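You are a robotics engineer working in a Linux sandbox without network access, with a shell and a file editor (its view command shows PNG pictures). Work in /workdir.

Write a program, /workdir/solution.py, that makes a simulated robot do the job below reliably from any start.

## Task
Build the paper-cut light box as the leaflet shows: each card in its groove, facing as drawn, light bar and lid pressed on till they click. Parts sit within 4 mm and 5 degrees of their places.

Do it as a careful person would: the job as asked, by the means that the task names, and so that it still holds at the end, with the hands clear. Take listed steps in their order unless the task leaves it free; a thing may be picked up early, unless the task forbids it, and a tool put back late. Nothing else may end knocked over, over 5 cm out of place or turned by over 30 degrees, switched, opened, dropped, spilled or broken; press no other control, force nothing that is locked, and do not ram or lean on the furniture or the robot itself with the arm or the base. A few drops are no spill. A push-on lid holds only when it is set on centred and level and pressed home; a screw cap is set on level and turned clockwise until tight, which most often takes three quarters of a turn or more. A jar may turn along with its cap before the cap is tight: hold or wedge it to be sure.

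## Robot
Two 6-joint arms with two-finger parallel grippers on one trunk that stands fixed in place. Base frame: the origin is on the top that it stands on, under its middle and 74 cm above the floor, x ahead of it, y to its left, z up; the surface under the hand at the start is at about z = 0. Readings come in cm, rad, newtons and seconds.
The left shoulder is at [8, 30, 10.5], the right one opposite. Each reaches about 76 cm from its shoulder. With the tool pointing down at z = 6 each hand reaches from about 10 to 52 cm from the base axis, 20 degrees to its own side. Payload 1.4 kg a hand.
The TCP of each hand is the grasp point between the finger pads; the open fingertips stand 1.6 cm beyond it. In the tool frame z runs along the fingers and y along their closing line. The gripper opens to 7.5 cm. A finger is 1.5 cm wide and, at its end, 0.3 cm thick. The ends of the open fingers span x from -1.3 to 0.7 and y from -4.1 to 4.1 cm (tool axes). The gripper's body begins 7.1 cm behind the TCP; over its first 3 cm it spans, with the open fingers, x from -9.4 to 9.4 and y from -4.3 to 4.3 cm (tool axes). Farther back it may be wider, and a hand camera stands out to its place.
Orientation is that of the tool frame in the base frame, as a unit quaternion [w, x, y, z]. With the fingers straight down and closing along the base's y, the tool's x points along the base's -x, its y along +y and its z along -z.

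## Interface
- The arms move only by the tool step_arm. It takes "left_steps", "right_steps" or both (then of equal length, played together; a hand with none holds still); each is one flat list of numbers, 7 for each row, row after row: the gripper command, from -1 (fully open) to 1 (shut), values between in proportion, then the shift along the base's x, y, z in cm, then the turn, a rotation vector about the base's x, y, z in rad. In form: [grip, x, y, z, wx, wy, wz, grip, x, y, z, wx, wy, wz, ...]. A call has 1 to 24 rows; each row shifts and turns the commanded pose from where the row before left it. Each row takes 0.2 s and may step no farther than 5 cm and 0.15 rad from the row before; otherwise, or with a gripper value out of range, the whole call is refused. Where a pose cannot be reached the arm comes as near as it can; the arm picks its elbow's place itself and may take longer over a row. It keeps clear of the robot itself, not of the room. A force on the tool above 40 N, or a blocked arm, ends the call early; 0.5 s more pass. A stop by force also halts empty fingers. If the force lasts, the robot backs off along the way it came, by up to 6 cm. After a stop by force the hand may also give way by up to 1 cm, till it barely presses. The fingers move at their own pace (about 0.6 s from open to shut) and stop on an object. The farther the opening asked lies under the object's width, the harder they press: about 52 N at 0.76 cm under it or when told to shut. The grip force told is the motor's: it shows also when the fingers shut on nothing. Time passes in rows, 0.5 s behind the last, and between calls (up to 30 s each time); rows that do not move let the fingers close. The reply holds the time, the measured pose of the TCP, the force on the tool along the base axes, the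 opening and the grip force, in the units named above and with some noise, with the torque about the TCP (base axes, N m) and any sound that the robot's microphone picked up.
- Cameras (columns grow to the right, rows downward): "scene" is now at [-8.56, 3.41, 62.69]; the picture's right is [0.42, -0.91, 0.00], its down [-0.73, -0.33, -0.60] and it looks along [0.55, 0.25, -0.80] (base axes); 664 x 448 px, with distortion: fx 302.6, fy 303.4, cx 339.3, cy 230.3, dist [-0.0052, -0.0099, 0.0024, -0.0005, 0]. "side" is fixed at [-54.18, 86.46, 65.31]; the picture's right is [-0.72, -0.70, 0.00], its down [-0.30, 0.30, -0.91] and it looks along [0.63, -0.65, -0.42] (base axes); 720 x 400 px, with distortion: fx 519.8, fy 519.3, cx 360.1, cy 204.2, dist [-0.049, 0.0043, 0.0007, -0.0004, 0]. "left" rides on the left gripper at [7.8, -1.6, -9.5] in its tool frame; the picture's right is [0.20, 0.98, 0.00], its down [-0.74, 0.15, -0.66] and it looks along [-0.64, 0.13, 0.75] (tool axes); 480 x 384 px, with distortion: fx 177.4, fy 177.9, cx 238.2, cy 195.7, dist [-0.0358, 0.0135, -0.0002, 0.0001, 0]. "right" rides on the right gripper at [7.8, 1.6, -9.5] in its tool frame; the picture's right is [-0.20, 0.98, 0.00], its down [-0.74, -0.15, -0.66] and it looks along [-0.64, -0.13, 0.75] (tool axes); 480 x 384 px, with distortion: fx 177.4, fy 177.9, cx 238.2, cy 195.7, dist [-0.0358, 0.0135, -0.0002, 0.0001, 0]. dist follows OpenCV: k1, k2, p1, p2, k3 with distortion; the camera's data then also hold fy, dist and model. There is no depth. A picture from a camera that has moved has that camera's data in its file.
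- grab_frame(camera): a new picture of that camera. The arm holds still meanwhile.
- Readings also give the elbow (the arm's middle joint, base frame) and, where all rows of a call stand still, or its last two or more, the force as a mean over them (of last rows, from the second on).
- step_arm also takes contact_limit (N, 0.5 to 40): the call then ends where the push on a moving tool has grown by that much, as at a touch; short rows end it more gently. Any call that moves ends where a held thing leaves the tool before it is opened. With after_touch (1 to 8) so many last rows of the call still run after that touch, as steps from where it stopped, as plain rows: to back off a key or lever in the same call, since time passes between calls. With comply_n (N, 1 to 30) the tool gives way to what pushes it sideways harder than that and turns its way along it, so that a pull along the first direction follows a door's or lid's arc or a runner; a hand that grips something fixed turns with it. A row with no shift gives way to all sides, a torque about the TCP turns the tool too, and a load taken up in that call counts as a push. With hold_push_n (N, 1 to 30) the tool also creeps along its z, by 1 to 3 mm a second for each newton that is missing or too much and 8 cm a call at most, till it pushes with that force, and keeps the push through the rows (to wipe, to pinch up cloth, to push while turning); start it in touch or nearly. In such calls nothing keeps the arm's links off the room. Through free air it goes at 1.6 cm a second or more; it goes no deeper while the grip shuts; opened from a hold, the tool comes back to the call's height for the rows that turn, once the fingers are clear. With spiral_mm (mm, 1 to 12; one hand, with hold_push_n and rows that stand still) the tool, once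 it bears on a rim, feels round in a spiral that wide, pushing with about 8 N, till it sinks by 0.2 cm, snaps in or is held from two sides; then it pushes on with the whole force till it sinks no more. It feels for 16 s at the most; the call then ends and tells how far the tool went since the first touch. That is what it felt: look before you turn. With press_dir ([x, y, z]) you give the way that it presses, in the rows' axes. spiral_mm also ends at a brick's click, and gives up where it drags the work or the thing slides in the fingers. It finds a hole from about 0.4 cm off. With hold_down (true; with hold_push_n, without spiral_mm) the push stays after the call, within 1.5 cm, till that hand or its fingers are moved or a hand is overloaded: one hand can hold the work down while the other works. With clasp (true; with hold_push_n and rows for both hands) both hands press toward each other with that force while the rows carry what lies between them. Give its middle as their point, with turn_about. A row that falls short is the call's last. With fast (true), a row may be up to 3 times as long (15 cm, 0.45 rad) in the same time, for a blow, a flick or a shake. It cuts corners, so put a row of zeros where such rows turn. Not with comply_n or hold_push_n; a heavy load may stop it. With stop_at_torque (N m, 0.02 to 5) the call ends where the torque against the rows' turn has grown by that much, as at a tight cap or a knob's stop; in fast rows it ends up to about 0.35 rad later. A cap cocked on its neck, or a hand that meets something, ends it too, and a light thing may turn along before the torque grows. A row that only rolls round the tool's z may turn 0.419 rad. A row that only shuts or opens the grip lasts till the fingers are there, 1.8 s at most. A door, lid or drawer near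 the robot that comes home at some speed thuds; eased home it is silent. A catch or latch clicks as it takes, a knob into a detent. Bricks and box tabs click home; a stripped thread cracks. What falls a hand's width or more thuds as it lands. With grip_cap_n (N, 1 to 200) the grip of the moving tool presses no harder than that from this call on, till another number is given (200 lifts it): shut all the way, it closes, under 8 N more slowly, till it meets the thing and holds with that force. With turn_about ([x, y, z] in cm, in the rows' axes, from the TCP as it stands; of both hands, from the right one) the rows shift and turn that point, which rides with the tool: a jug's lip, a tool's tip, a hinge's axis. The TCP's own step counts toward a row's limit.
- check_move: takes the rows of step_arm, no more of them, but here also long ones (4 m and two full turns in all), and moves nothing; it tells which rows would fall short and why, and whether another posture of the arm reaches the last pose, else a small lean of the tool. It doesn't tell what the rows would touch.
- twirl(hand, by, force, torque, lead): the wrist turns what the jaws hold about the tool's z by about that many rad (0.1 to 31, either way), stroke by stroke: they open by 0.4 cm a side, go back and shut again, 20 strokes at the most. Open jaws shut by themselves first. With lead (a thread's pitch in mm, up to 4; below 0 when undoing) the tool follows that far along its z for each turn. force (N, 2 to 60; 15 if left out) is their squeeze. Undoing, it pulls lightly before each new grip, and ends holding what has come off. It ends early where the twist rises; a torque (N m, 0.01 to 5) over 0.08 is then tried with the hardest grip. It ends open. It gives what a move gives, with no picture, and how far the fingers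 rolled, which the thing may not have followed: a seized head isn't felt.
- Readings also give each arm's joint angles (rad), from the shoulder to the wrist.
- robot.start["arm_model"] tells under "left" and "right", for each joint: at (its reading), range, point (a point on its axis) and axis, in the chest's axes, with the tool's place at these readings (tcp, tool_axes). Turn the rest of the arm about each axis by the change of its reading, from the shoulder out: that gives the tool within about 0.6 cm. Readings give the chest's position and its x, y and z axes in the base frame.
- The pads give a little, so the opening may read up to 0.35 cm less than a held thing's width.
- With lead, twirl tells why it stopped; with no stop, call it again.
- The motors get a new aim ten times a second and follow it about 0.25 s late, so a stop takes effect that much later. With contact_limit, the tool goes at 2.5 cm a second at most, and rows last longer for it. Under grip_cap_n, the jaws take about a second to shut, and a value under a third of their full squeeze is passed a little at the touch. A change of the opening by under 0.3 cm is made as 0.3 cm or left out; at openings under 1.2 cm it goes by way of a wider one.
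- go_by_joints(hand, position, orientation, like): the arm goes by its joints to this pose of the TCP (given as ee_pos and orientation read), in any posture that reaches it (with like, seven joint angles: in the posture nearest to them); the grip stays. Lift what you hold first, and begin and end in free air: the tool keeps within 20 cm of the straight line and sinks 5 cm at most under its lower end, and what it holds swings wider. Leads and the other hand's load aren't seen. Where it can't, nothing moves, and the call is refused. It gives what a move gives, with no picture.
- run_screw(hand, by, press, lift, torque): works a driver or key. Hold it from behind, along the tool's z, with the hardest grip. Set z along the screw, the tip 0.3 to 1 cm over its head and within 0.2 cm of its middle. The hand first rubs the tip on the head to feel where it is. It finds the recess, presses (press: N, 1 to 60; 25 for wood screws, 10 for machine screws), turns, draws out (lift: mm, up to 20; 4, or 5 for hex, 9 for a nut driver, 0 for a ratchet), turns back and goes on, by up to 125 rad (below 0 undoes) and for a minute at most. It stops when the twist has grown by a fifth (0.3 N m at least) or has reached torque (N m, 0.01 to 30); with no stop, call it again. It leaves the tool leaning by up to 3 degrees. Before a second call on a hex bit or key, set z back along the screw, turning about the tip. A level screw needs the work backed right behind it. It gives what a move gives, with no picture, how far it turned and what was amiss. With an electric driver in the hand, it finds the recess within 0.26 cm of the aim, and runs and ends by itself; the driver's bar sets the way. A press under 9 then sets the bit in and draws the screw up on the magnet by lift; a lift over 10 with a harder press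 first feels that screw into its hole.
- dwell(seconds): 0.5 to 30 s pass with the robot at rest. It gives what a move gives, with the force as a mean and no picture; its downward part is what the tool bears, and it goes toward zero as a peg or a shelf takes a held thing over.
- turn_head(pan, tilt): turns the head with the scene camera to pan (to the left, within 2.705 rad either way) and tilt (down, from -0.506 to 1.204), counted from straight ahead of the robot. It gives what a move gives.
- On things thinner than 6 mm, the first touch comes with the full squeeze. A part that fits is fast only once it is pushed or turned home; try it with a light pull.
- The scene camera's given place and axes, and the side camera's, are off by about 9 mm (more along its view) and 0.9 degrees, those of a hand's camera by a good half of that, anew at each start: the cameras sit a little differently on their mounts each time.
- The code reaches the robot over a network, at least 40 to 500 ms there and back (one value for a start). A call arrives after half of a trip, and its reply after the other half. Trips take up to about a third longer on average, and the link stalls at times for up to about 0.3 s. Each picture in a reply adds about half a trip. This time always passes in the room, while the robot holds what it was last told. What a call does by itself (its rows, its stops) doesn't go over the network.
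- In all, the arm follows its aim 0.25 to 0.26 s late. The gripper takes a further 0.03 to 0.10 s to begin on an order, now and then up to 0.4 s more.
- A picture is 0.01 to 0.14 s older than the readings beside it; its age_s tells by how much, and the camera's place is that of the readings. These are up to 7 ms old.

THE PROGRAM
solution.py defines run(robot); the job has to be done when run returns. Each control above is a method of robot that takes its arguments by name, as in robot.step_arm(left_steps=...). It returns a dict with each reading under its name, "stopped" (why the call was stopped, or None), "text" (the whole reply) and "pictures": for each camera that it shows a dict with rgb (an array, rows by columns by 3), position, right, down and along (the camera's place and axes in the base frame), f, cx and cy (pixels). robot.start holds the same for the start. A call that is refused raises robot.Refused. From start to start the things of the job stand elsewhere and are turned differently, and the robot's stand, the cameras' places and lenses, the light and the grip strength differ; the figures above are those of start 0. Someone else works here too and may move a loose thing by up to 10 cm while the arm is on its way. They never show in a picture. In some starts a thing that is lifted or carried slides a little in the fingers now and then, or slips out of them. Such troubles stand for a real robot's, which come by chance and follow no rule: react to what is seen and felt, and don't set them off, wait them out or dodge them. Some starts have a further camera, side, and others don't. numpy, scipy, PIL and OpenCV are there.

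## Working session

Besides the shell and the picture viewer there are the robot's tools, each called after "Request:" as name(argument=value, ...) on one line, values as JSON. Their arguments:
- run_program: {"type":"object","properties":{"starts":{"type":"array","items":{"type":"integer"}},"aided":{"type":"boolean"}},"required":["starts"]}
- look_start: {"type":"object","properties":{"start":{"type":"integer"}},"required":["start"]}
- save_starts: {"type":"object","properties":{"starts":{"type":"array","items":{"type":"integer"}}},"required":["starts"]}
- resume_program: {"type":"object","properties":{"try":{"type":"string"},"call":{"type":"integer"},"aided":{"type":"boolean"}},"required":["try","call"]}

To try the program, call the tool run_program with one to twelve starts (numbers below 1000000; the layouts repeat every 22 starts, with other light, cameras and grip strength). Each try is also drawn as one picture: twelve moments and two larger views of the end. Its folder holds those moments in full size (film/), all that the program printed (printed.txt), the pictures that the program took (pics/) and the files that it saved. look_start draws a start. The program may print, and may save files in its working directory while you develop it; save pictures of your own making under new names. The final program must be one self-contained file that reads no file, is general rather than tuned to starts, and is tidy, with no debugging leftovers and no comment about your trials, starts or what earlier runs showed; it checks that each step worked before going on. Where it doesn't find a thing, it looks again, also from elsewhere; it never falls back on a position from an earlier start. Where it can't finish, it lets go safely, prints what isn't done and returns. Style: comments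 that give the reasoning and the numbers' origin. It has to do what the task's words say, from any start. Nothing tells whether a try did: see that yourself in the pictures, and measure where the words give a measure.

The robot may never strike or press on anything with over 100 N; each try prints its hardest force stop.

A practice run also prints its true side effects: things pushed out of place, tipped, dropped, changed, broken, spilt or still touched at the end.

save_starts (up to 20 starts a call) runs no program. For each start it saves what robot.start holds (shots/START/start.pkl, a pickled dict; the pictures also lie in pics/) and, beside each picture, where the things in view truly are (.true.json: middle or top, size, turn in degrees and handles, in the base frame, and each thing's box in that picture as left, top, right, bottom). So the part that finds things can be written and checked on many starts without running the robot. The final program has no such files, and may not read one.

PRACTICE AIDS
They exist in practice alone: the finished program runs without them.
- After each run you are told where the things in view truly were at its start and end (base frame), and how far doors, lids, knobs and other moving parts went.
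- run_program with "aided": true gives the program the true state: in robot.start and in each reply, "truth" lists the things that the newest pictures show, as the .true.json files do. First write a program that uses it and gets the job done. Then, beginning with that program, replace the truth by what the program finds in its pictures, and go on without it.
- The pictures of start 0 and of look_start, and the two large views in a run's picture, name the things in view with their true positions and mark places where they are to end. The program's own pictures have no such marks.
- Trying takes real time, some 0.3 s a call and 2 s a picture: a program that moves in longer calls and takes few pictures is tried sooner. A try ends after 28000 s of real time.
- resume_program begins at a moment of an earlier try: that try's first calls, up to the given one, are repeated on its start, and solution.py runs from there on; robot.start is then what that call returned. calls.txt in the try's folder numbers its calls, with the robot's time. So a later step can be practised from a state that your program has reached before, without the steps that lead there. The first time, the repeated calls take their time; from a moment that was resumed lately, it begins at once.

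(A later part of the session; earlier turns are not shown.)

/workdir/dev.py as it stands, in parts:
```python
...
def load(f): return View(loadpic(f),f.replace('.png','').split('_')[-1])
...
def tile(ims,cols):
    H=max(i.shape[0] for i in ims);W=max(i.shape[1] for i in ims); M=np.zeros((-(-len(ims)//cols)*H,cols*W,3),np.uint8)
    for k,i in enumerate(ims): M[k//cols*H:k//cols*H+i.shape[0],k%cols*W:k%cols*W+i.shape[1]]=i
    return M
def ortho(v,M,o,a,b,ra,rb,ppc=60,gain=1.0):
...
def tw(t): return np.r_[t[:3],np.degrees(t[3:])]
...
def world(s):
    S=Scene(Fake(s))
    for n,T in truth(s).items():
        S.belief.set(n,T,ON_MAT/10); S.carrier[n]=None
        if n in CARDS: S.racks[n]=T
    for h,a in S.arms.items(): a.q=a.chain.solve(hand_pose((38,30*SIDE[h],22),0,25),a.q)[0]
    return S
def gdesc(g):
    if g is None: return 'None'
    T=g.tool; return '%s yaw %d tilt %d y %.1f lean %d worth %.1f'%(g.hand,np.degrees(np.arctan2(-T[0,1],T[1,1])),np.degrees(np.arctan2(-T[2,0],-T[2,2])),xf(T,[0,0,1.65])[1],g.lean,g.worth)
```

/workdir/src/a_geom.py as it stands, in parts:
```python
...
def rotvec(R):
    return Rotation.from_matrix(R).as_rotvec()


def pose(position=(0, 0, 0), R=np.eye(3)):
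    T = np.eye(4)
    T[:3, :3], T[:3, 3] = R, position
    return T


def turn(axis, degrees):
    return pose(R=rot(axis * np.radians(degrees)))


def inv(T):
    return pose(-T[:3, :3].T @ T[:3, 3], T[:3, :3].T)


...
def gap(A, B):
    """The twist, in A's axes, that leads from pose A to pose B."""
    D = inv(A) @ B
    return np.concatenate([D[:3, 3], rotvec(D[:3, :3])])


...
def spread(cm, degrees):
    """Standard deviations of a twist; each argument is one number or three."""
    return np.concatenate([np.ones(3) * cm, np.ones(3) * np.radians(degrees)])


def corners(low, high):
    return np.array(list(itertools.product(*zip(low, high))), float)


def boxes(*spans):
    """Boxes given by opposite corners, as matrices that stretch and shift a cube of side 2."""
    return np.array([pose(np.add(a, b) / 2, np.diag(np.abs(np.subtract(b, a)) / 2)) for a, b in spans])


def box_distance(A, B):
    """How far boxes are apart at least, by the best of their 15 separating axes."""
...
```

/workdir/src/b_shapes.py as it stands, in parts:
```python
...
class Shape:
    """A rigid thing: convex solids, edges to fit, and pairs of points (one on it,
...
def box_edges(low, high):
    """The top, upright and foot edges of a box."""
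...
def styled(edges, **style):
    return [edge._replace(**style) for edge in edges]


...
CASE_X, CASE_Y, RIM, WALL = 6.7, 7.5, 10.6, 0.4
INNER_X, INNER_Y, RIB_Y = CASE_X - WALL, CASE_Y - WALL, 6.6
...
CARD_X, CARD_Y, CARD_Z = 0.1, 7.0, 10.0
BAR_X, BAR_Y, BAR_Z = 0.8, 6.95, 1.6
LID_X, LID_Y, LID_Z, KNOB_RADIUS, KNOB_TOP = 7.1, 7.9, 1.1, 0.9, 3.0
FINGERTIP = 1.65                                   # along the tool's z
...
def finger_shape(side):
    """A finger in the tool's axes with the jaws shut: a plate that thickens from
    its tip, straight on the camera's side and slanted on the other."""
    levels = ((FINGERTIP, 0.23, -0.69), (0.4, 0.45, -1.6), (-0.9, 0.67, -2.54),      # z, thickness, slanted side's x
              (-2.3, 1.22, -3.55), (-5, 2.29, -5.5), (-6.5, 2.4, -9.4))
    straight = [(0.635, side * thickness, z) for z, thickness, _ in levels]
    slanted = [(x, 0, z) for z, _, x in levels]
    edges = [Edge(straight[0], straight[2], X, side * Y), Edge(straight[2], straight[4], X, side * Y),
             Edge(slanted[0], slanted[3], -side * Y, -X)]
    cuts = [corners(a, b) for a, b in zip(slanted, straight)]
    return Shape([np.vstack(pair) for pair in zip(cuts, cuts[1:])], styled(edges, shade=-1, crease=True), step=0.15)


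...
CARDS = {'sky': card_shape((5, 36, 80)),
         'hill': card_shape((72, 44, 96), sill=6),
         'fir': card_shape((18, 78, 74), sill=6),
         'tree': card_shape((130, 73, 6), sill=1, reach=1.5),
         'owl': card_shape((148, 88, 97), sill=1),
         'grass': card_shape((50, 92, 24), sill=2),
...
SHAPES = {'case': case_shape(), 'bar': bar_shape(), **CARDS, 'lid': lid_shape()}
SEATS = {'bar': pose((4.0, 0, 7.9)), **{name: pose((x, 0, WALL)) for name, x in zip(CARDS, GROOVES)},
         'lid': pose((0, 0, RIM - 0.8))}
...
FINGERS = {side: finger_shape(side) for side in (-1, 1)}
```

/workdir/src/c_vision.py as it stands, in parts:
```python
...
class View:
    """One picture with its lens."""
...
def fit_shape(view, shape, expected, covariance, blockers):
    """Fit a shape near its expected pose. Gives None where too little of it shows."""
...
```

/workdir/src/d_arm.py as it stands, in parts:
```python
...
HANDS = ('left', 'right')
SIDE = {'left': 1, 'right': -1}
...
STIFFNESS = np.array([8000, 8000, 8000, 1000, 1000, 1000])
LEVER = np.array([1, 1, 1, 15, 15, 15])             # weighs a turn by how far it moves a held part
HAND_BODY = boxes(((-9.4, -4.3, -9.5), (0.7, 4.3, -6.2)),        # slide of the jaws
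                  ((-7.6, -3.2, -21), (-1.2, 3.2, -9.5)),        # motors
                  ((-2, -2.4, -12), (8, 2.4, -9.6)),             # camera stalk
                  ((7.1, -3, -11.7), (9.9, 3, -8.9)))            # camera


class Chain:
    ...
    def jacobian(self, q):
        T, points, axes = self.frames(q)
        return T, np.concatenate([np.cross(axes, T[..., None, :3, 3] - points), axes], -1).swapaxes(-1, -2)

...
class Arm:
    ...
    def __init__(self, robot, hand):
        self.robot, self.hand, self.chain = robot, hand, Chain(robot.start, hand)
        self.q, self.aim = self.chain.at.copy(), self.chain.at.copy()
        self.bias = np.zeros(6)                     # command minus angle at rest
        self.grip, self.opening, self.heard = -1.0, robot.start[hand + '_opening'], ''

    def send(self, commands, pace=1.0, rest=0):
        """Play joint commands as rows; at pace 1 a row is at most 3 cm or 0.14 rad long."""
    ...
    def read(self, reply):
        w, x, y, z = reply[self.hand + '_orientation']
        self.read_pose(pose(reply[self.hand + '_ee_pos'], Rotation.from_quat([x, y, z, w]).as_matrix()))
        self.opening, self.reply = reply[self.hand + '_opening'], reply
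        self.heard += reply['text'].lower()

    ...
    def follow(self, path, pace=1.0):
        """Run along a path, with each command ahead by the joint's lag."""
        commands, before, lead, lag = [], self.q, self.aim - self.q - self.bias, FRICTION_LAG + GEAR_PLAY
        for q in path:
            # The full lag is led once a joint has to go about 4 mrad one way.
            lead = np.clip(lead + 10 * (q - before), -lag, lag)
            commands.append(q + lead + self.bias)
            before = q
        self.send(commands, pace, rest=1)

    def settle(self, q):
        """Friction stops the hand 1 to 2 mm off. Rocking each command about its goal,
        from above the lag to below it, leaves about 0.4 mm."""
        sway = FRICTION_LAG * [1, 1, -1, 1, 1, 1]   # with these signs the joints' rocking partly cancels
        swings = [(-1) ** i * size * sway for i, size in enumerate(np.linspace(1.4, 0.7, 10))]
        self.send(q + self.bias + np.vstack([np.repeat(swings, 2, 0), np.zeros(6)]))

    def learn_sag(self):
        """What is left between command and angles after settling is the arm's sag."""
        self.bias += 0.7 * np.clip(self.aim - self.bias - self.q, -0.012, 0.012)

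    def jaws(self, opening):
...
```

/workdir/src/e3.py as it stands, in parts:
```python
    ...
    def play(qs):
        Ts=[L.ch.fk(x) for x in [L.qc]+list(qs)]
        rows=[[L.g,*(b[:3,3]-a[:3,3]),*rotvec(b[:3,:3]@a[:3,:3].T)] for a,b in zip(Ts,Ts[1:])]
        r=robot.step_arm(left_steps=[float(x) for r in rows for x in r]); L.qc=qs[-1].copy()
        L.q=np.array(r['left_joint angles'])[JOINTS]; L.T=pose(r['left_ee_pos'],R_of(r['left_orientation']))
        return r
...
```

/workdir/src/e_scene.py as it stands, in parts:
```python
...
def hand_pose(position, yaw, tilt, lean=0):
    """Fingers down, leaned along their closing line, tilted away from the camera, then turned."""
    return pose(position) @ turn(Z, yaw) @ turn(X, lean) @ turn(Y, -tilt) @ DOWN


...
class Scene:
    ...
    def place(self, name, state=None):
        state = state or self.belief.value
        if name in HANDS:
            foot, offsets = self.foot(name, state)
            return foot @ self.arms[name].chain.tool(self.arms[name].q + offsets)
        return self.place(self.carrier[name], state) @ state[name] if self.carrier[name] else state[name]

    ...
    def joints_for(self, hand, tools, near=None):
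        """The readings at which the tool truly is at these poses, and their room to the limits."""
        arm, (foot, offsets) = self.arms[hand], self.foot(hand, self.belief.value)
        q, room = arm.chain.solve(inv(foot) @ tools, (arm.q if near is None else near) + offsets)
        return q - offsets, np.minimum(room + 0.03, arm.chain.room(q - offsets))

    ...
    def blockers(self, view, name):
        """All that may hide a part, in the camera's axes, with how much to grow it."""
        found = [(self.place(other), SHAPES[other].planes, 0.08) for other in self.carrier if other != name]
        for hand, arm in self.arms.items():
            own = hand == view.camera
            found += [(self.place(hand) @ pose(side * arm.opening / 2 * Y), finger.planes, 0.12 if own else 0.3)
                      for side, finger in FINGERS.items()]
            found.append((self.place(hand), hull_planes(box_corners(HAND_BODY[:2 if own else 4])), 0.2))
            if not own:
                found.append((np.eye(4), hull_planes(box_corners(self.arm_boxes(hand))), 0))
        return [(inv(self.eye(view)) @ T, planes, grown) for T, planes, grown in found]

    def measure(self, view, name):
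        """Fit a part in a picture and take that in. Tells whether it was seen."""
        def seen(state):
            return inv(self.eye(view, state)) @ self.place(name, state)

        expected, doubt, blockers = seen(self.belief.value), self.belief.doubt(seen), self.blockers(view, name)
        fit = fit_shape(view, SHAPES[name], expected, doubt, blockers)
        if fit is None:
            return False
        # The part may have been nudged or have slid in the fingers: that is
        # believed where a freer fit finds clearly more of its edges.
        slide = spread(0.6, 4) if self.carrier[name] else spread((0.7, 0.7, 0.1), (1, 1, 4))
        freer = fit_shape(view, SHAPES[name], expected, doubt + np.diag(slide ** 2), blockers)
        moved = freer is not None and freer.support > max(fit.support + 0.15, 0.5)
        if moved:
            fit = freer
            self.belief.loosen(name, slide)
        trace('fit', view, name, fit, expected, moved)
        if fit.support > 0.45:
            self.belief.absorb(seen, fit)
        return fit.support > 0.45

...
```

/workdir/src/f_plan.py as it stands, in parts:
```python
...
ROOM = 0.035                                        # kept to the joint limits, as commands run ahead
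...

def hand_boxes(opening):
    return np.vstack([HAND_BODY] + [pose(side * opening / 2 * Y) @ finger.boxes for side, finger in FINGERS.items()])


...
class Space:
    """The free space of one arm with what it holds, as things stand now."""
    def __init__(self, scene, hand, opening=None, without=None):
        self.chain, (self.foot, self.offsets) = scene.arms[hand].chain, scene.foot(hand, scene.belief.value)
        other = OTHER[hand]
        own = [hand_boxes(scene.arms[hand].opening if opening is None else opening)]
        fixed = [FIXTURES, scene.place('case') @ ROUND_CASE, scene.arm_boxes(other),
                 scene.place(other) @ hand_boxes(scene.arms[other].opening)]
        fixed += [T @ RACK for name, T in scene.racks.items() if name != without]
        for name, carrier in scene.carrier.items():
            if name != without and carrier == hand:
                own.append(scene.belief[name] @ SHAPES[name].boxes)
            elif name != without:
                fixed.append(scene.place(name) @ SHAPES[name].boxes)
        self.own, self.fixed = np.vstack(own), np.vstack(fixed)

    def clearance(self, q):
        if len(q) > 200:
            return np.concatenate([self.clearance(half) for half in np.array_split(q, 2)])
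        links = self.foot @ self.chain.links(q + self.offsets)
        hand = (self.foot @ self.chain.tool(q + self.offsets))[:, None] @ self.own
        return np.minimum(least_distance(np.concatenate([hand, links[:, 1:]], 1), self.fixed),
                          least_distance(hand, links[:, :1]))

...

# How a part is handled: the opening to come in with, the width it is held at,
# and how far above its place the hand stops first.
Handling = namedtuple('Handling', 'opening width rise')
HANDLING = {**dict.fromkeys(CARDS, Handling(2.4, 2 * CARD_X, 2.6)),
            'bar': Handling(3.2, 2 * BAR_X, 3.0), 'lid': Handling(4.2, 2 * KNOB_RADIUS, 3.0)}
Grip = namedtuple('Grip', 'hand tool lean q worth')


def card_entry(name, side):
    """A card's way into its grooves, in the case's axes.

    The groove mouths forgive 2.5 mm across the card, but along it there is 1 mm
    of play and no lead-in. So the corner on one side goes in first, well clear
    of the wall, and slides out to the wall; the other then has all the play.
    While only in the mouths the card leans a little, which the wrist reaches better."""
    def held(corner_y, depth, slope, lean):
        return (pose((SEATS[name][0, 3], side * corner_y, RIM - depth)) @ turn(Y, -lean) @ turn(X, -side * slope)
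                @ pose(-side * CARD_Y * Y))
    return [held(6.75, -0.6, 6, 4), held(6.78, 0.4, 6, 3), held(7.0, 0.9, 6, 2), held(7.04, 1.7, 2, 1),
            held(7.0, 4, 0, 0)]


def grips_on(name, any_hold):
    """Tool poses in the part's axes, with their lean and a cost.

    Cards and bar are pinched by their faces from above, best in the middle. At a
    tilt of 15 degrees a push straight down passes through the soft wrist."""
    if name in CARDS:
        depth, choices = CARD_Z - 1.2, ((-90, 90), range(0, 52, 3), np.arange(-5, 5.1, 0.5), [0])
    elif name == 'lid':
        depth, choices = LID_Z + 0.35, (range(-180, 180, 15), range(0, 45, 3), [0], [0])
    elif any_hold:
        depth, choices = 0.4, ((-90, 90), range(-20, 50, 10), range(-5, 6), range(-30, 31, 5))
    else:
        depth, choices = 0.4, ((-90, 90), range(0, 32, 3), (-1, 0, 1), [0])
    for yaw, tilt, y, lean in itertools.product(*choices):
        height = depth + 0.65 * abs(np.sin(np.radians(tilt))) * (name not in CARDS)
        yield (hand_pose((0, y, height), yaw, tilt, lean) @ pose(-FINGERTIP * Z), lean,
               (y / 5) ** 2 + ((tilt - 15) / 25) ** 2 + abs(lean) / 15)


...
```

```bash
cd /workdir && tail -18 runs/013_start11/trace.txt | cut -c1-170; cat > t21.py <<'EOF'
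exec(open('dev.py').read())
out=pickle.load(open('runs/013_start11/hand.pkl','rb')); ims=[]
for k,(rgb,f,c,d,M,op) in enumerate(out):
    if k in (1,2,3,4): ims.append((255*(rgb[:,:,::-1]/255.)**.7).astype(np.uint8))
cv2.imwrite('v/a.png',tile(ims,2))
EOF
python t21.py
```

```text
[13 55s]   fit right case 0.83 703 [0.57 0.77 0.11 0.39 0.32 3.2 ] 
[15 59s]   fit right case 0.81 629 [ 0.01  0.05  0.32  0.19 -0.   -0.09] 
[17 64s]   fit scene case 0.72 716 [-0.01 -0.    0.    0.01  0.06 -0.02] 
[17 64s]   fit scene lid 0.88 205 [-0.05  0.    0.06 -0.06 -0.04 -0.  ] 
[17 64s] == grip lid left yaw -119 tilt 14 y 0.0 lean 0 worth 8.7 room [0.26 0.15 0.21] offs [-0.03 -0.28  0.32  1.38 -1.05  0.98]
[20 72s]   fit left lid 0.76 200 [-0.24 -0.13  0.33 -0.13 -0.26 -0.32] 
[22 75s]   fit left lid 0.80 204 [ 0.09  0.02  0.06 -0.04 -0.26  0.08] 
[22 75s] grasp miss [ 0.    0.37 -0.19 -1.22 -0.47 -0.15]
[24 76s]   fit left lid 0.78 204 [-0.    0.02  0.01  0.03 -0.04  0.05] 
[24 76s] grasp miss [ 0.    0.37 -0.19 -1.2  -0.33  0.04]
[26 78s]   fit left lid 0.77 206 [ 0.01  0.    0.01 -0.01 -0.03  0.01] 
[26 78s] grasp miss [ 0.01  0.35 -0.19 -1.09 -0.21  0.43]
[29 83s] opening 1.89
[31 86s]   fit left lid 0.82 201 [ 0.01 -0.01  0.18 -0.51  0.19  0.33] 
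[32 86s]   fit scene case 0.72 318 [-0.01  0.01  0.01  0.02  0.03 -0.  ] 
[32 86s]   fit scene lid 0.78 194 [-0.02 -0.01  0.03  0.06 -0.21  0.04] 
[32 86s] held lid ends [ 13.49 -26.84  -7.36] [ 13.13 -11.05  -7.31] rot [0.16 0.29 1.31] sd [0.1  0.05 0.1  0.27 0.35 0.28] case [23.94 12.7   0.9   0.    0.   -0.08] F 
[46 116s] cpu 41.419983765
```

View /workdir/v/a.png

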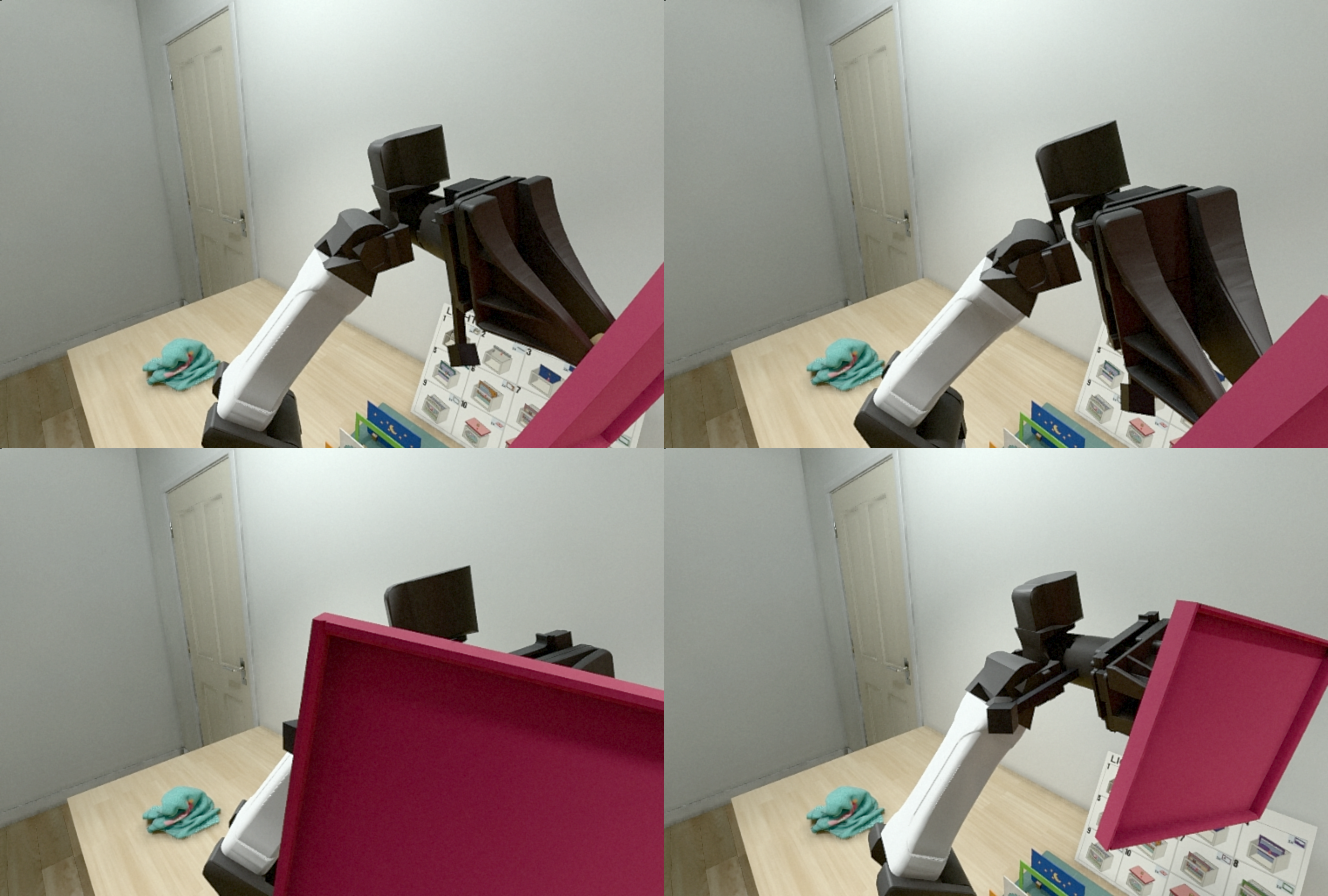

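```bash
cd /workdir && cat > t21.py <<'EOF'
exec(open('dev.py').read())
out=pickle.load(open('runs/013_start11/hand.pkl','rb')); ims=[]
top,up,foot=box_edges((-LID_X,-LID_Y,0),(LID_X,LID_Y,LID_Z)); sh=Shape([corners((-LID_X,-LID_Y,0),(LID_X,LID_Y,LID_Z))],styled(top+up+foot,tint=(130,30,60)))
for k,(rgb,f,c,d,M,op) in enumerate(out):
    v=View(dict(rgb=rgb,f=f[0],fy=f[1],cx=c[0],cy=c[1],dist=d,position=(0,0,0),right=X,down=Y,along=Z),'scene')
    if k in (3,4):
        F=fit_shape(v,sh,M,np.diag(spread(1.2,3)**2),[]); F=fit_shape(v,sh,F.M,np.diag(spread(.3,1)**2),[]); print(F.support,tw(gap(M,F.M)),inv(F.M)[:3,3])
        ims.append(ortho(v,F.M,(0,0,0),X,Y,(-8,8),(-9,9),ppc=50,gain=1.8))
cv2.imwrite('v/a.png',tile(ims,2))
EOF
python t21.py
```

```text
0.860867097226681 [ 0.66 -0.79  0.09 -0.21  0.31  0.67] [-8.64  5.98 -6.69]
0.8900829951346619 [ 0.69 -0.56 -0.29 -0.05  0.21  0.27] [-5.82 20.99 -9.85]
```

View /workdir/v/a.png

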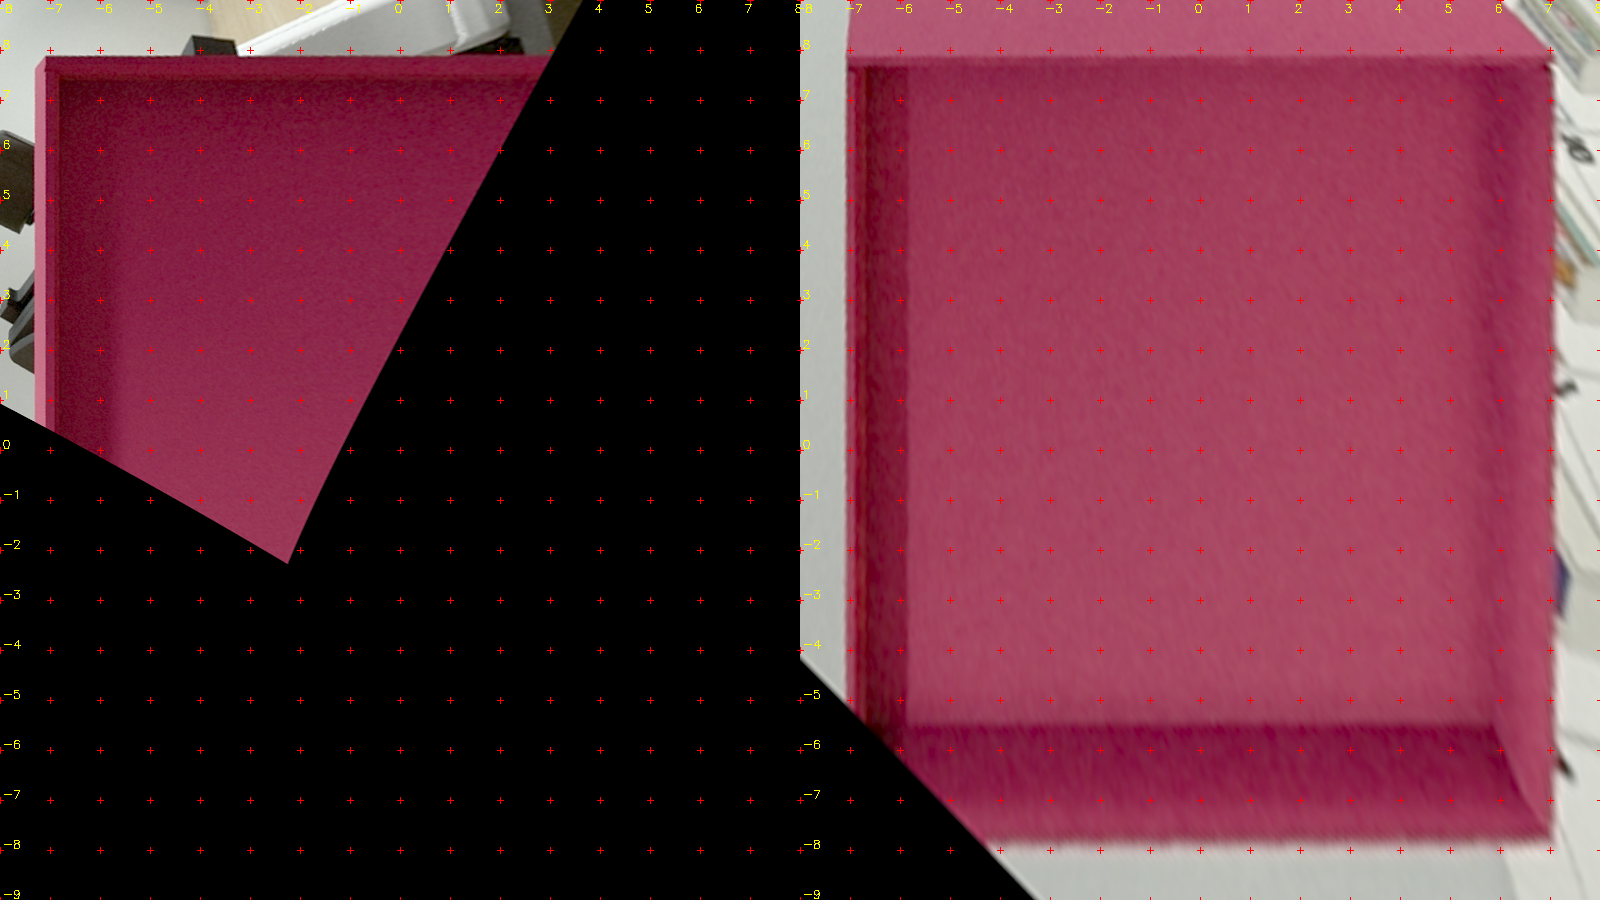

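```bash
cd /workdir && cp -r src src_v1 && python - <<'EOF'
p='src/d_arm.py'; s=open(p).read()
s=s.replace("""HAND_BODY = boxes(((-9.4, -4.3, -9.5), (0.7, 4.3, -6.2)),        # slide of the jaws
                  ((-7.6, -3.2, -21), (-1.2, 3.2, -9.5)),        # motors
                  ((-2, -2.4, -12), (8, 2.4, -9.6)),             # camera stalk
                  ((7.1, -3, -11.7), (9.9, 3, -8.9)))            # camera
""","""HAND_BODY = {hand: boxes(((-9.4, -4.3, -9.5), (0.7, 4.3, -6.5)),                # slide of the jaws
                         ((-7.6, -3.2, -21), (-1.2, 3.2, -9.5)),                # motors
                         ((-2, -2.2 * s, -11.8), (8, 0.4 * s, -9.8)),           # camera stalk
                         ((6.8, -3.1 * s, -12), (10, -0.2 * s, -8.6)))          # camera
             for hand, s in SIDE.items()}
""")
s=s.replace("""        self.send(commands, pace, rest=1)
""","""        self.goal = before
        self.send(commands, pace, rest=1)
""")
s=s.replace("""        self.send(q + self.bias + np.vstack([np.repeat(swings, 2, 0), np.zeros(6)]))
""","""        self.goal = q
        self.send(q + self.bias + np.vstack([np.repeat(swings, 2, 0), np.zeros(6)]))
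""")
s=s.replace("""        \"\"\"What is left between command and angles after settling is the arm's sag.\"\"\"
        self.bias += 0.7 * np.clip(self.aim - self.bias - self.q, -0.012, 0.012)
""","""        \"\"\"Add most of what the last move missed to all later commands.\"\"\"
        self.bias += 0.6 * np.clip(self.goal - self.q, -0.02, 0.02)

    def push(self, q, point, force):
        \"\"\"Command the joints so far beyond q that their give makes this force at a point in the tool's axes.\"\"\"
        T, J = self.chain.jacobian(q)
        give = J.T @ np.concatenate([force, np.cross(T[:3, :3] @ point, force)]) / STIFFNESS
        self.send(q + self.bias + give, pace=0.2, rest=2)
""")
s=s.replace("""        self.q, self.aim = self.chain.at.copy(), self.chain.at.copy()
""","""        self.q = self.aim = self.goal = self.chain.at
""")
open(p,'w').write(s)
p='src/e_scene.py'; s=open(p).read()
s=s.replace("HAND_BODY[:2 if own else 4]","HAND_BODY[hand][:2 if own else 4]")
s=s.replace("""        slide = spread(0.6, 4) if self.carrier[name] else spread((0.7, 0.7, 0.1), (1, 1, 4))
""","""        slide = (spread((0.7, 0.7, 0.1), (1, 1, 4)) if not self.carrier[name] else
                 spread(0.4, 4) if name == 'lid' else spread((0.03, 0.7, 0.6), (5, 0.5, 0.3)))
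""")
open(p,'w').write(s)

p='src/f_plan.py'; s=open(p).read()
s=s.replace("""def hand_boxes(opening):
    return np.vstack([HAND_BODY] + [pose(side * opening / 2 * Y) @ finger.boxes for side, finger in FINGERS.items()])
""","""def hand_boxes(hand, opening):
    return np.vstack([HAND_BODY[hand]] + [pose(s * opening / 2 * Y) @ finger.boxes for s, finger in FINGERS.items()])
""")
s=s.replace("own = [hand_boxes(scene","own = [hand_boxes(hand, scene").replace("hand_boxes(scene.arms[other].opening)","hand_boxes(other, scene.arms[other].opening)")
s=s.replace("""        self.own, self.fixed = np.vstack(own), np.vstack(fixed)
""","""        self.own, self.fixed = np.vstack(own), np.vstack(fixed)
        if without:                                 # to take a part, the fingertips go close to the mat
            self.fixed[0, 2, 3] -= 1
""")
s=s[:s.index("# How a part is handled")]+'''# How a part is handled: the opening to come in with, the width it is held at,
# and how far above its place the hand stops first.
Handling = namedtuple('Handling', 'opening width rise')
HANDLING = {**dict.fromkeys(CARDS, Handling(2.4, 2 * CARD_X, 2.6)),
            'bar': Handling(3.0, 2 * BAR_X, 3.0), 'lid': Handling(4.2, 2 * KNOB_RADIUS, 3.0)}
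Grip = namedtuple('Grip', 'hand tool lean q worth')


def way_in(name, side):
    """A part's stations on the way to its seat, in the case's axes.

    Grooves and clips have mouths that forgive 2.5 mm across the part, but along it
    there is 1 mm of play and no lead-in. So the end on one side goes in first, well
    clear of the wall, and slides out to the wall; the other end then has all the play.
    While only in the mouths the part leans a little, which the wrist reaches better."""
    if name == 'lid':
        return [pose(rise * Z) @ SEATS[name] for rise in (1.5, 0)]

    def held(from_wall, depth, slope, lean):
        return (pose((SEATS[name][0, 3], side * (INNER_Y - from_wall), RIM - depth)) @ turn(Y, -lean)
                @ turn(X, -side * slope) @ pose(-side * SHAPES[name].high[1] * Y))
    return [held(0.35, -0.7, 6, 4), held(0.3, 0.4, 6, 3), held(0.04, 0.9, 6, 2), held(0.03, 1.7, 2, 1),
            held(0.1, 4, 0, 0) if name in CARDS else SEATS[name]]


def grips_on(name, any_hold):
    """Tool poses in the part's axes, with their lean and a cost.

    Cards and bar are pinched by their faces from above, best in the middle. At a
    tilt of 15 degrees a push straight down passes through the soft wrist."""
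    if name in CARDS:
        depth, choices = CARD_Z - 1.2, ((-90, 90), range(0, 52, 3), np.arange(-5, 5.1, 0.5), [0])
    elif name == 'lid':
        depth, choices = LID_Z + 0.35, (range(-180, 180, 15), range(0, 45, 3), [0], [0])
    elif any_hold:
        depth, choices = 0.35, ((-90, 90), range(-30, 45, 5), np.linspace(-6.4, 6.4, 11), range(-35, 36, 5))
    else:
        depth, choices = 0.4, ((-90, 90), range(6, 28, 3), (-1, 0, 1), [0])
    for yaw, tilt, y, lean in itertools.product(*choices):
        # Tilt and lean lower one corner of the fingertips, which must stay clear of what lies below.
        dip = np.abs(np.sin(np.radians([tilt, lean]))) @ (0.65, HANDLING[name].opening / 2) * (name not in CARDS)
        yield (hand_pose((0, y, depth + dip), yaw, tilt, lean) @ pose(-FINGERTIP * Z), lean,
               (y / 5) ** 2 + ((tilt - 15) / 25) ** 2 + abs(lean) / 15)


def choose_grip(scene, name, origin, any_hold=False):
    """The best grip, or None, with which a hand can take a part at `origin` and,
    unless any hold will do, bring it to its seat."""
    tools, leans, costs = map(np.array, zip(*grips_on(name, any_hold)))
    best = None
    for hand, arm in scene.arms.items():
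        q, room = scene.joints_for(hand, origin @ tools, arm.chain.at)
        for station in [] if any_hold else way_in(name, SIDE[hand]):
            room = np.minimum(room, scene.joints_for(hand, scene.place('case') @ station @ tools, arm.chain.at)[1])
        reached = np.flatnonzero(room > ROOM)
        if len(reached):
            clear = Space(scene, hand, HANDLING[name].opening, name).clearance(q[reached])
            worth = 25 * np.minimum(room[reached], 0.14) + 4 * np.minimum(clear, 1.2) - costs[reached]
            for i, merit in zip(reached[clear > 0.2], worth[clear > 0.2]):
                if best is None or merit > best.worth:
                    best = Grip(hand, tools[i], leans[i], q[i], merit)
    return best


'''
open(p,'w').write(s)
EOF
cat > t14.py <<'EOF'
exec(open('dev.py').read())
for s in range(22):
    S=world(s); C=S.place('case'); n='bar'
    B=S.place(n); print(s,B[:2,3],round(np.degrees(rotvec(B[:3,:3])[2])),end=' '); t=time.time()
    G=[choose_grip(S,n,B@turn(Z,f)) for f in(0,180)]; print([gdesc(g) for g in G],'%.1fs'%(time.time()-t))
    if not any(G): t=time.time(); g=choose_grip(S,n,B,True); print('     any:',gdesc(g),g and (Space(S,g.hand,3,n).clearance(g.q[None]),S.arms[g.hand].chain.room(g.q)),'%.1fs'%(time.time()-t))
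EOF
python t14.py
```

```text
0 [17.7 32.1] 4 ['left yaw -90 tilt 18 y 1.0 lean 0 worth 5.8', 'left yaw -90 tilt 6 y -1.0 lean 0 worth 6.0'] 0.1s
1 [19.8 33.2] 3 ['None', 'None'] 0.1s
     any: left yaw 90 tilt 0 y 5.1 lean -30 worth 3.7 (array([0.91]), np.float64(0.3550080402132054)) 1.3s
2 [16.6 26.8] 3 ['right yaw 90 tilt 26 y 0.0 lean 0 worth 5.8', 'None'] 0.1s
3 [17.6 43.3] 23 ['None', 'None'] 0.1s
     any: left yaw 90 tilt -5 y 0.0 lean 0 worth 7.7 (array([1.21]), np.float64(0.5614126372437627)) 1.1s
4 [17.6 39.1] -17 ['None', 'left yaw -90 tilt 21 y 1.0 lean 0 worth 5.7'] 0.1s
5 [45.  34.1] -14 ['left yaw -90 tilt 12 y 0.0 lean 0 worth 8.3', 'left yaw -90 tilt 14 y 0.0 lean 0 worth 8.3'] 0.1s
6 [40.8 40.9] -10 ['None', 'left yaw -90 tilt 6 y -1.0 lean 0 worth 4.6'] 0.1s
7 [41.2 17.5] 5 ['None', 'None'] 0.1s
     any: right yaw 90 tilt 29 y -2.6 lean 0 worth 7.7 (array([1.36]), np.float64(0.37226284135799803)) 1.3s
8 [18.1 33.2] 8 ['None', 'left yaw -90 tilt 6 y -1.0 lean 0 worth 4.3'] 0.1s
9 [19.3 40.6] 1 ['None', 'None'] 0.1s
     any: left yaw 90 tilt -5 y 2.6 lean 0 worth 7.4 (array([1.21]), np.float64(0.5581165031161558)) 1.1s
10 [38.3 15. ] 5 ['right yaw 90 tilt 21 y -1.0 lean 0 worth 8.2', 'left yaw -90 tilt 6 y -1.0 lean 0 worth 6.0'] 0.1s
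11 [26.  23.7] -86 ['None', 'None'] 0.1s
     any: None None 1.6s
12 [17.5 29.7] -6 ['left yaw -90 tilt 18 y -1.0 lean 0 worth 5.9', 'None'] 0.1s
13 [38.9 17.2] -28 ['left yaw -90 tilt 21 y 1.0 lean 0 worth 8.2', 'left yaw -90 tilt 14 y 0.0 lean 0 worth 8.3'] 0.1s
14 [43.  30.8] -2 ['left yaw -90 tilt 14 y 0.0 lean 0 worth 8.3', 'left yaw -90 tilt 14 y 0.0 lean 0 worth 8.3'] 0.1s
15 [18.5 34.3] 8 ['None', 'None'] 0.1s
     any: left yaw 90 tilt 5 y 2.6 lean -10 worth 7.1 (array([1.16]), np.float64(0.42394568634641727)) 1.2s
16 [17.8 32.9] 6 ['left yaw -90 tilt 18 y 1.0 lean 0 worth 5.1', 'left yaw -90 tilt 6 y -1.0 lean 0 worth 5.5'] 0.1s
17 [17.4 29.6] 2 ['left yaw -90 tilt 14 y 1.0 lean 0 worth 5.5', 'None'] 0.1s
18 [16.8 33.1] 19 ['left yaw -90 tilt 18 y 1.0 lean 0 worth 4.5', 'left yaw -90 tilt 18 y -1.0 lean 0 worth 4.9'] 0.1s
19 [19.2 33.7] 8 ['None', 'None'] 0.1s
     any: left yaw 90 tilt -5 y 3.8 lean -15 worth 5.9 (array([1.16]), np.float64(0.4610487612067078)) 1.2s
20 [19.7 33.6] 2 ['None', 'None'] 0.1s
     any: left yaw 90 tilt 10 y 6.4 lean -20 worth 4.1 (array([0.9]), np.float64(0.38721106407917816)) 1.2s
21 [41.5 23.5] 7 ['None', 'None'] 0.1s
     any: left yaw -90 tilt -5 y 0.0 lean 0 worth 7.7 (array([1.27]), np.float64(0.45927490645629954)) 1.3s
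```

```bash
cd /workdir
cat > t20.py <<'EOF'
exec(open('dev.py').read())
S=world(11); C=S.place('case'); n='bar'; B=S.place(n)
P=np.array(list(itertools.product((-100,-90,-80,80,85,90,95),range(-40,31,4),(-6.4,6.4),range(-60,61,5))))
T=np.array([hand_pose((0,y,.35+.65*abs(np.sin(np.radians(t)))+1.5*abs(np.sin(np.radians(l)))),yaw,t,l)@pose(-FINGERTIP*Z) for yaw,t,y,l in P])
for h in HANDS:
    q,room=S.joints_for(h,B@T,S.arms[h].chain.at); ok=np.flatnonzero(room>.035)
    sp=Space(S,h,3,n); cl=sp.clearance(q[ok]); 
    for i in list(np.argsort(-cl)[:5])+list(np.argsort(-cl+9*(abs(P[ok,0])!=90))[:4]):
        H=(B@T[ok[i]])@sp.own; D=box_distance(H[:,None],sp.fixed[None]); a,b=np.unravel_index(D.argmin(),D.shape)
        print('    ',h,P[ok[i]],'room %.2f clear %.2f'%(room[ok[i]],cl[i]),a,b,D.min().round(2),sp.fixed[b][:3,3])
EOF
python t20.py
```

```text
     left [ 80.  -20.    6.4  25. ] room 0.08 clear 0.38 4 6 0.38 [25.  13.   1.3]
     left [ 80.  -16.    6.4  25. ] room 0.15 clear 0.36 4 6 0.36 [25.  13.   1.3]
     left [ 80.  -12.    6.4  20. ] room 0.26 clear 0.31 6 32 0.31 [31.5 13.   6.2]
     left [ 85.  -12.    6.4  25. ] room 0.19 clear 0.29 12 44 0.29 [37.  33.5  5.9]
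     left [ 80.  -16.    6.4  20. ] room 0.19 clear 0.24 12 44 0.24 [37.  33.5  5.9]
     left [ 90.  -16.    6.4  30. ] room 0.05 clear 0.09 12 44 0.09 [37.  33.5  5.9]
     left [90.  -8.   6.4 25. ] room 0.24 clear -0.02 12 44 -0.02 [37.  33.5  5.9]
     left [90.  -4.   6.4 25. ] room 0.30 clear -0.02 2 32 -0.02 [31.5 13.   6.2]
     left [ 90.  -12.    6.4  30. ] room 0.12 clear -0.10 2 32 -0.1 [31.5 13.   6.2]
     right [ 80.  -12.    6.4  35. ] room 0.40 clear 0.09 2 32 0.09 [31.5 13.   6.2]
     right [85.  -8.   6.4 35. ] room 0.31 clear 0.01 2 32 0.01 [31.5 13.   6.2]
     right [80.  -8.   6.4 35. ] room 0.66 clear -0.06 2 32 -0.06 [31.5 13.   6.2]
     right [90.  -4.   6.4 35. ] room 0.28 clear -0.10 2 32 -0.1 [31.5 13.   6.2]
     right [85.  -4.   6.4 35. ] room 0.64 clear -0.14 2 32 -0.14 [31.5 13.   6.2]
     right [90.  -4.   6.4 35. ] room 0.28 clear -0.10 2 32 -0.1 [31.5 13.   6.2]
     right [90.   0.   6.4 35. ] room 0.65 clear -0.24 2 32 -0.24 [31.5 13.   6.2]
     right [90.   4.   6.4 35. ] room 0.79 clear -0.44 0 32 -0.44 [31.5 13.   6.2]
     right [90.  -8.   6.4 40. ] room 0.44 clear -0.46 2 32 -0.46 [31.5 13.   6.2]
```

```bash
cd /workdir && python - <<'EOF'
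p='src/b_shapes.py'; s=open(p).read()
s=s.replace("(-5, 2.29, -5.5), (-6.5, 2.4, -9.4))","(-5, 2.29, -6), (-6.5, 2.4, -6))")
s=s.replace("""    return Shape([np.vstack(pair) for pair in zip(cuts, cuts[1:])], styled(edges, shade=-1, crease=True), step=0.15)
""","""    solids = [np.vstack(pair) for pair in zip(cuts, cuts[1:])] + [corners((-9.4, 0, -6.5), (-6, side * 1.9, -4.9))]
    return Shape(solids, styled(edges, shade=-1, crease=True), step=0.15)
""")
open(p,'w').write(s)
p='src/f_plan.py'; s=open(p).read()
s=s.replace("Grip = namedtuple('Grip', 'hand tool lean q worth')","Grip = namedtuple('Grip', 'worth hand flip tool q')")
s=s[:s.index("def grips_on")]+'''def grips_on(name, any_hold):
    """Tool poses in the part's axes, each with a cost.

    Cards and bar are pinched by their faces from above, best in the middle. At a
    tilt of 15 degrees a push straight down passes through the soft wrist."""
    if name in CARDS:
        depth, choices = CARD_Z - 1.2, ((-90, 90), range(0, 52, 3), np.arange(-5, 5.1, 0.5), [0])
    elif name == 'lid':
        depth, choices = LID_Z + 0.3, (range(-180, 180, 15), range(0, 45, 3), [0], [0])
    elif any_hold:
        depth, choices = 0.2, ((-95, -90, -85, 85, 90, 95), range(-18, 31, 6), (-6.4, -4, -2, 0, 2, 4, 6.4),
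                               range(-25, 26, 5))
    else:
        depth, choices = 0.3, ((-90, 90), range(3, 28, 3), (-1, 0, 1), [0])
    for yaw, tilt, y, lean in itertools.product(*choices):
        # Tilt and lean lower one corner of the fingertips, which must stay clear of what lies below.
        dip = np.abs(np.sin(np.radians([tilt, lean]))) @ (0.65, HANDLING[name].opening / 2) * (name not in CARDS)
        yield (hand_pose((0, y, depth + dip), yaw, tilt, lean) @ pose(-FINGERTIP * Z),
               (y / 5) ** 2 + ((tilt - 15) / 25) ** 2 + abs(lean) / 8 + 0.5 * (yaw % 15 > 0))


def choose_grip(scene, name, origin, any_hold=False):
    """The best grip, or None, with which a hand can take a part at `origin` and,
    unless any hold will do, bring it to its seat. The bar fits either way round."""
    tools, costs = map(np.array, zip(*grips_on(name, any_hold)))
    grips = []
    for hand, flip in itertools.product(HANDS, (0, 180) if name == 'bar' and not any_hold else (0,)):
        usual = scene.arms[hand].chain.at
        q, room = scene.joints_for(hand, origin @ turn(Z, flip) @ tools, usual)
        for station in [] if any_hold else way_in(name, SIDE[hand]):
            room = np.minimum(room, scene.joints_for(hand, scene.place('case') @ station @ tools, usual)[1])
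        reached = np.flatnonzero(room > ROOM)
        if len(reached):
            clear = Space(scene, hand, HANDLING[name].opening, name).clearance(q[reached])
            worth = 25 * np.minimum(room[reached], 0.14) + 4 * np.minimum(clear, 1.2) - costs[reached]
            grips += [Grip(worth[k], hand, flip, tools[i], q[i]) for k, i in enumerate(reached) if clear[k] > 0.2]
    return max(grips, key=lambda grip: grip.worth, default=None)


'''
open(p,'w').write(s)
EOF
cat > t14.py <<'EOF'
exec(open('dev.py').read())
for s in range(22):
    S=world(s); C=S.place('case'); n='bar'
    B=S.place(n); print(s,B[:2,3],round(np.degrees(rotvec(B[:3,:3])[2])),end=' '); t=time.time()
    g=choose_grip(S,n,B)
    if not g: g=choose_grip(S,n,B,True); print('ANY',end=' ')
    print(gdesc(g),g and 'clear %.2f room %.2f'%(Space(S,g.hand,3,n).clearance(g.q[None])[0],S.arms[g.hand].chain.room(g.q)),'%.1fs'%(time.time()-t))
EOF
python t14.py
```

```text
0 [17.7 32.1] 4 Traceback (most recent call last):
  File "/workdir/t14.py", line 7, in <module>
    print(gdesc(g),g and 'clear %.2f room %.2f'%(Space(S,g.hand,3,n).clearance(g.q[None])[0],S.arms[g.hand].chain.room(g.q)),'%.1fs'%(time.time()-t))
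          ~~~~~^^^
  File "<string>", line 55, in gdesc
AttributeError: 'Grip' object has no attribute 'lean'
```

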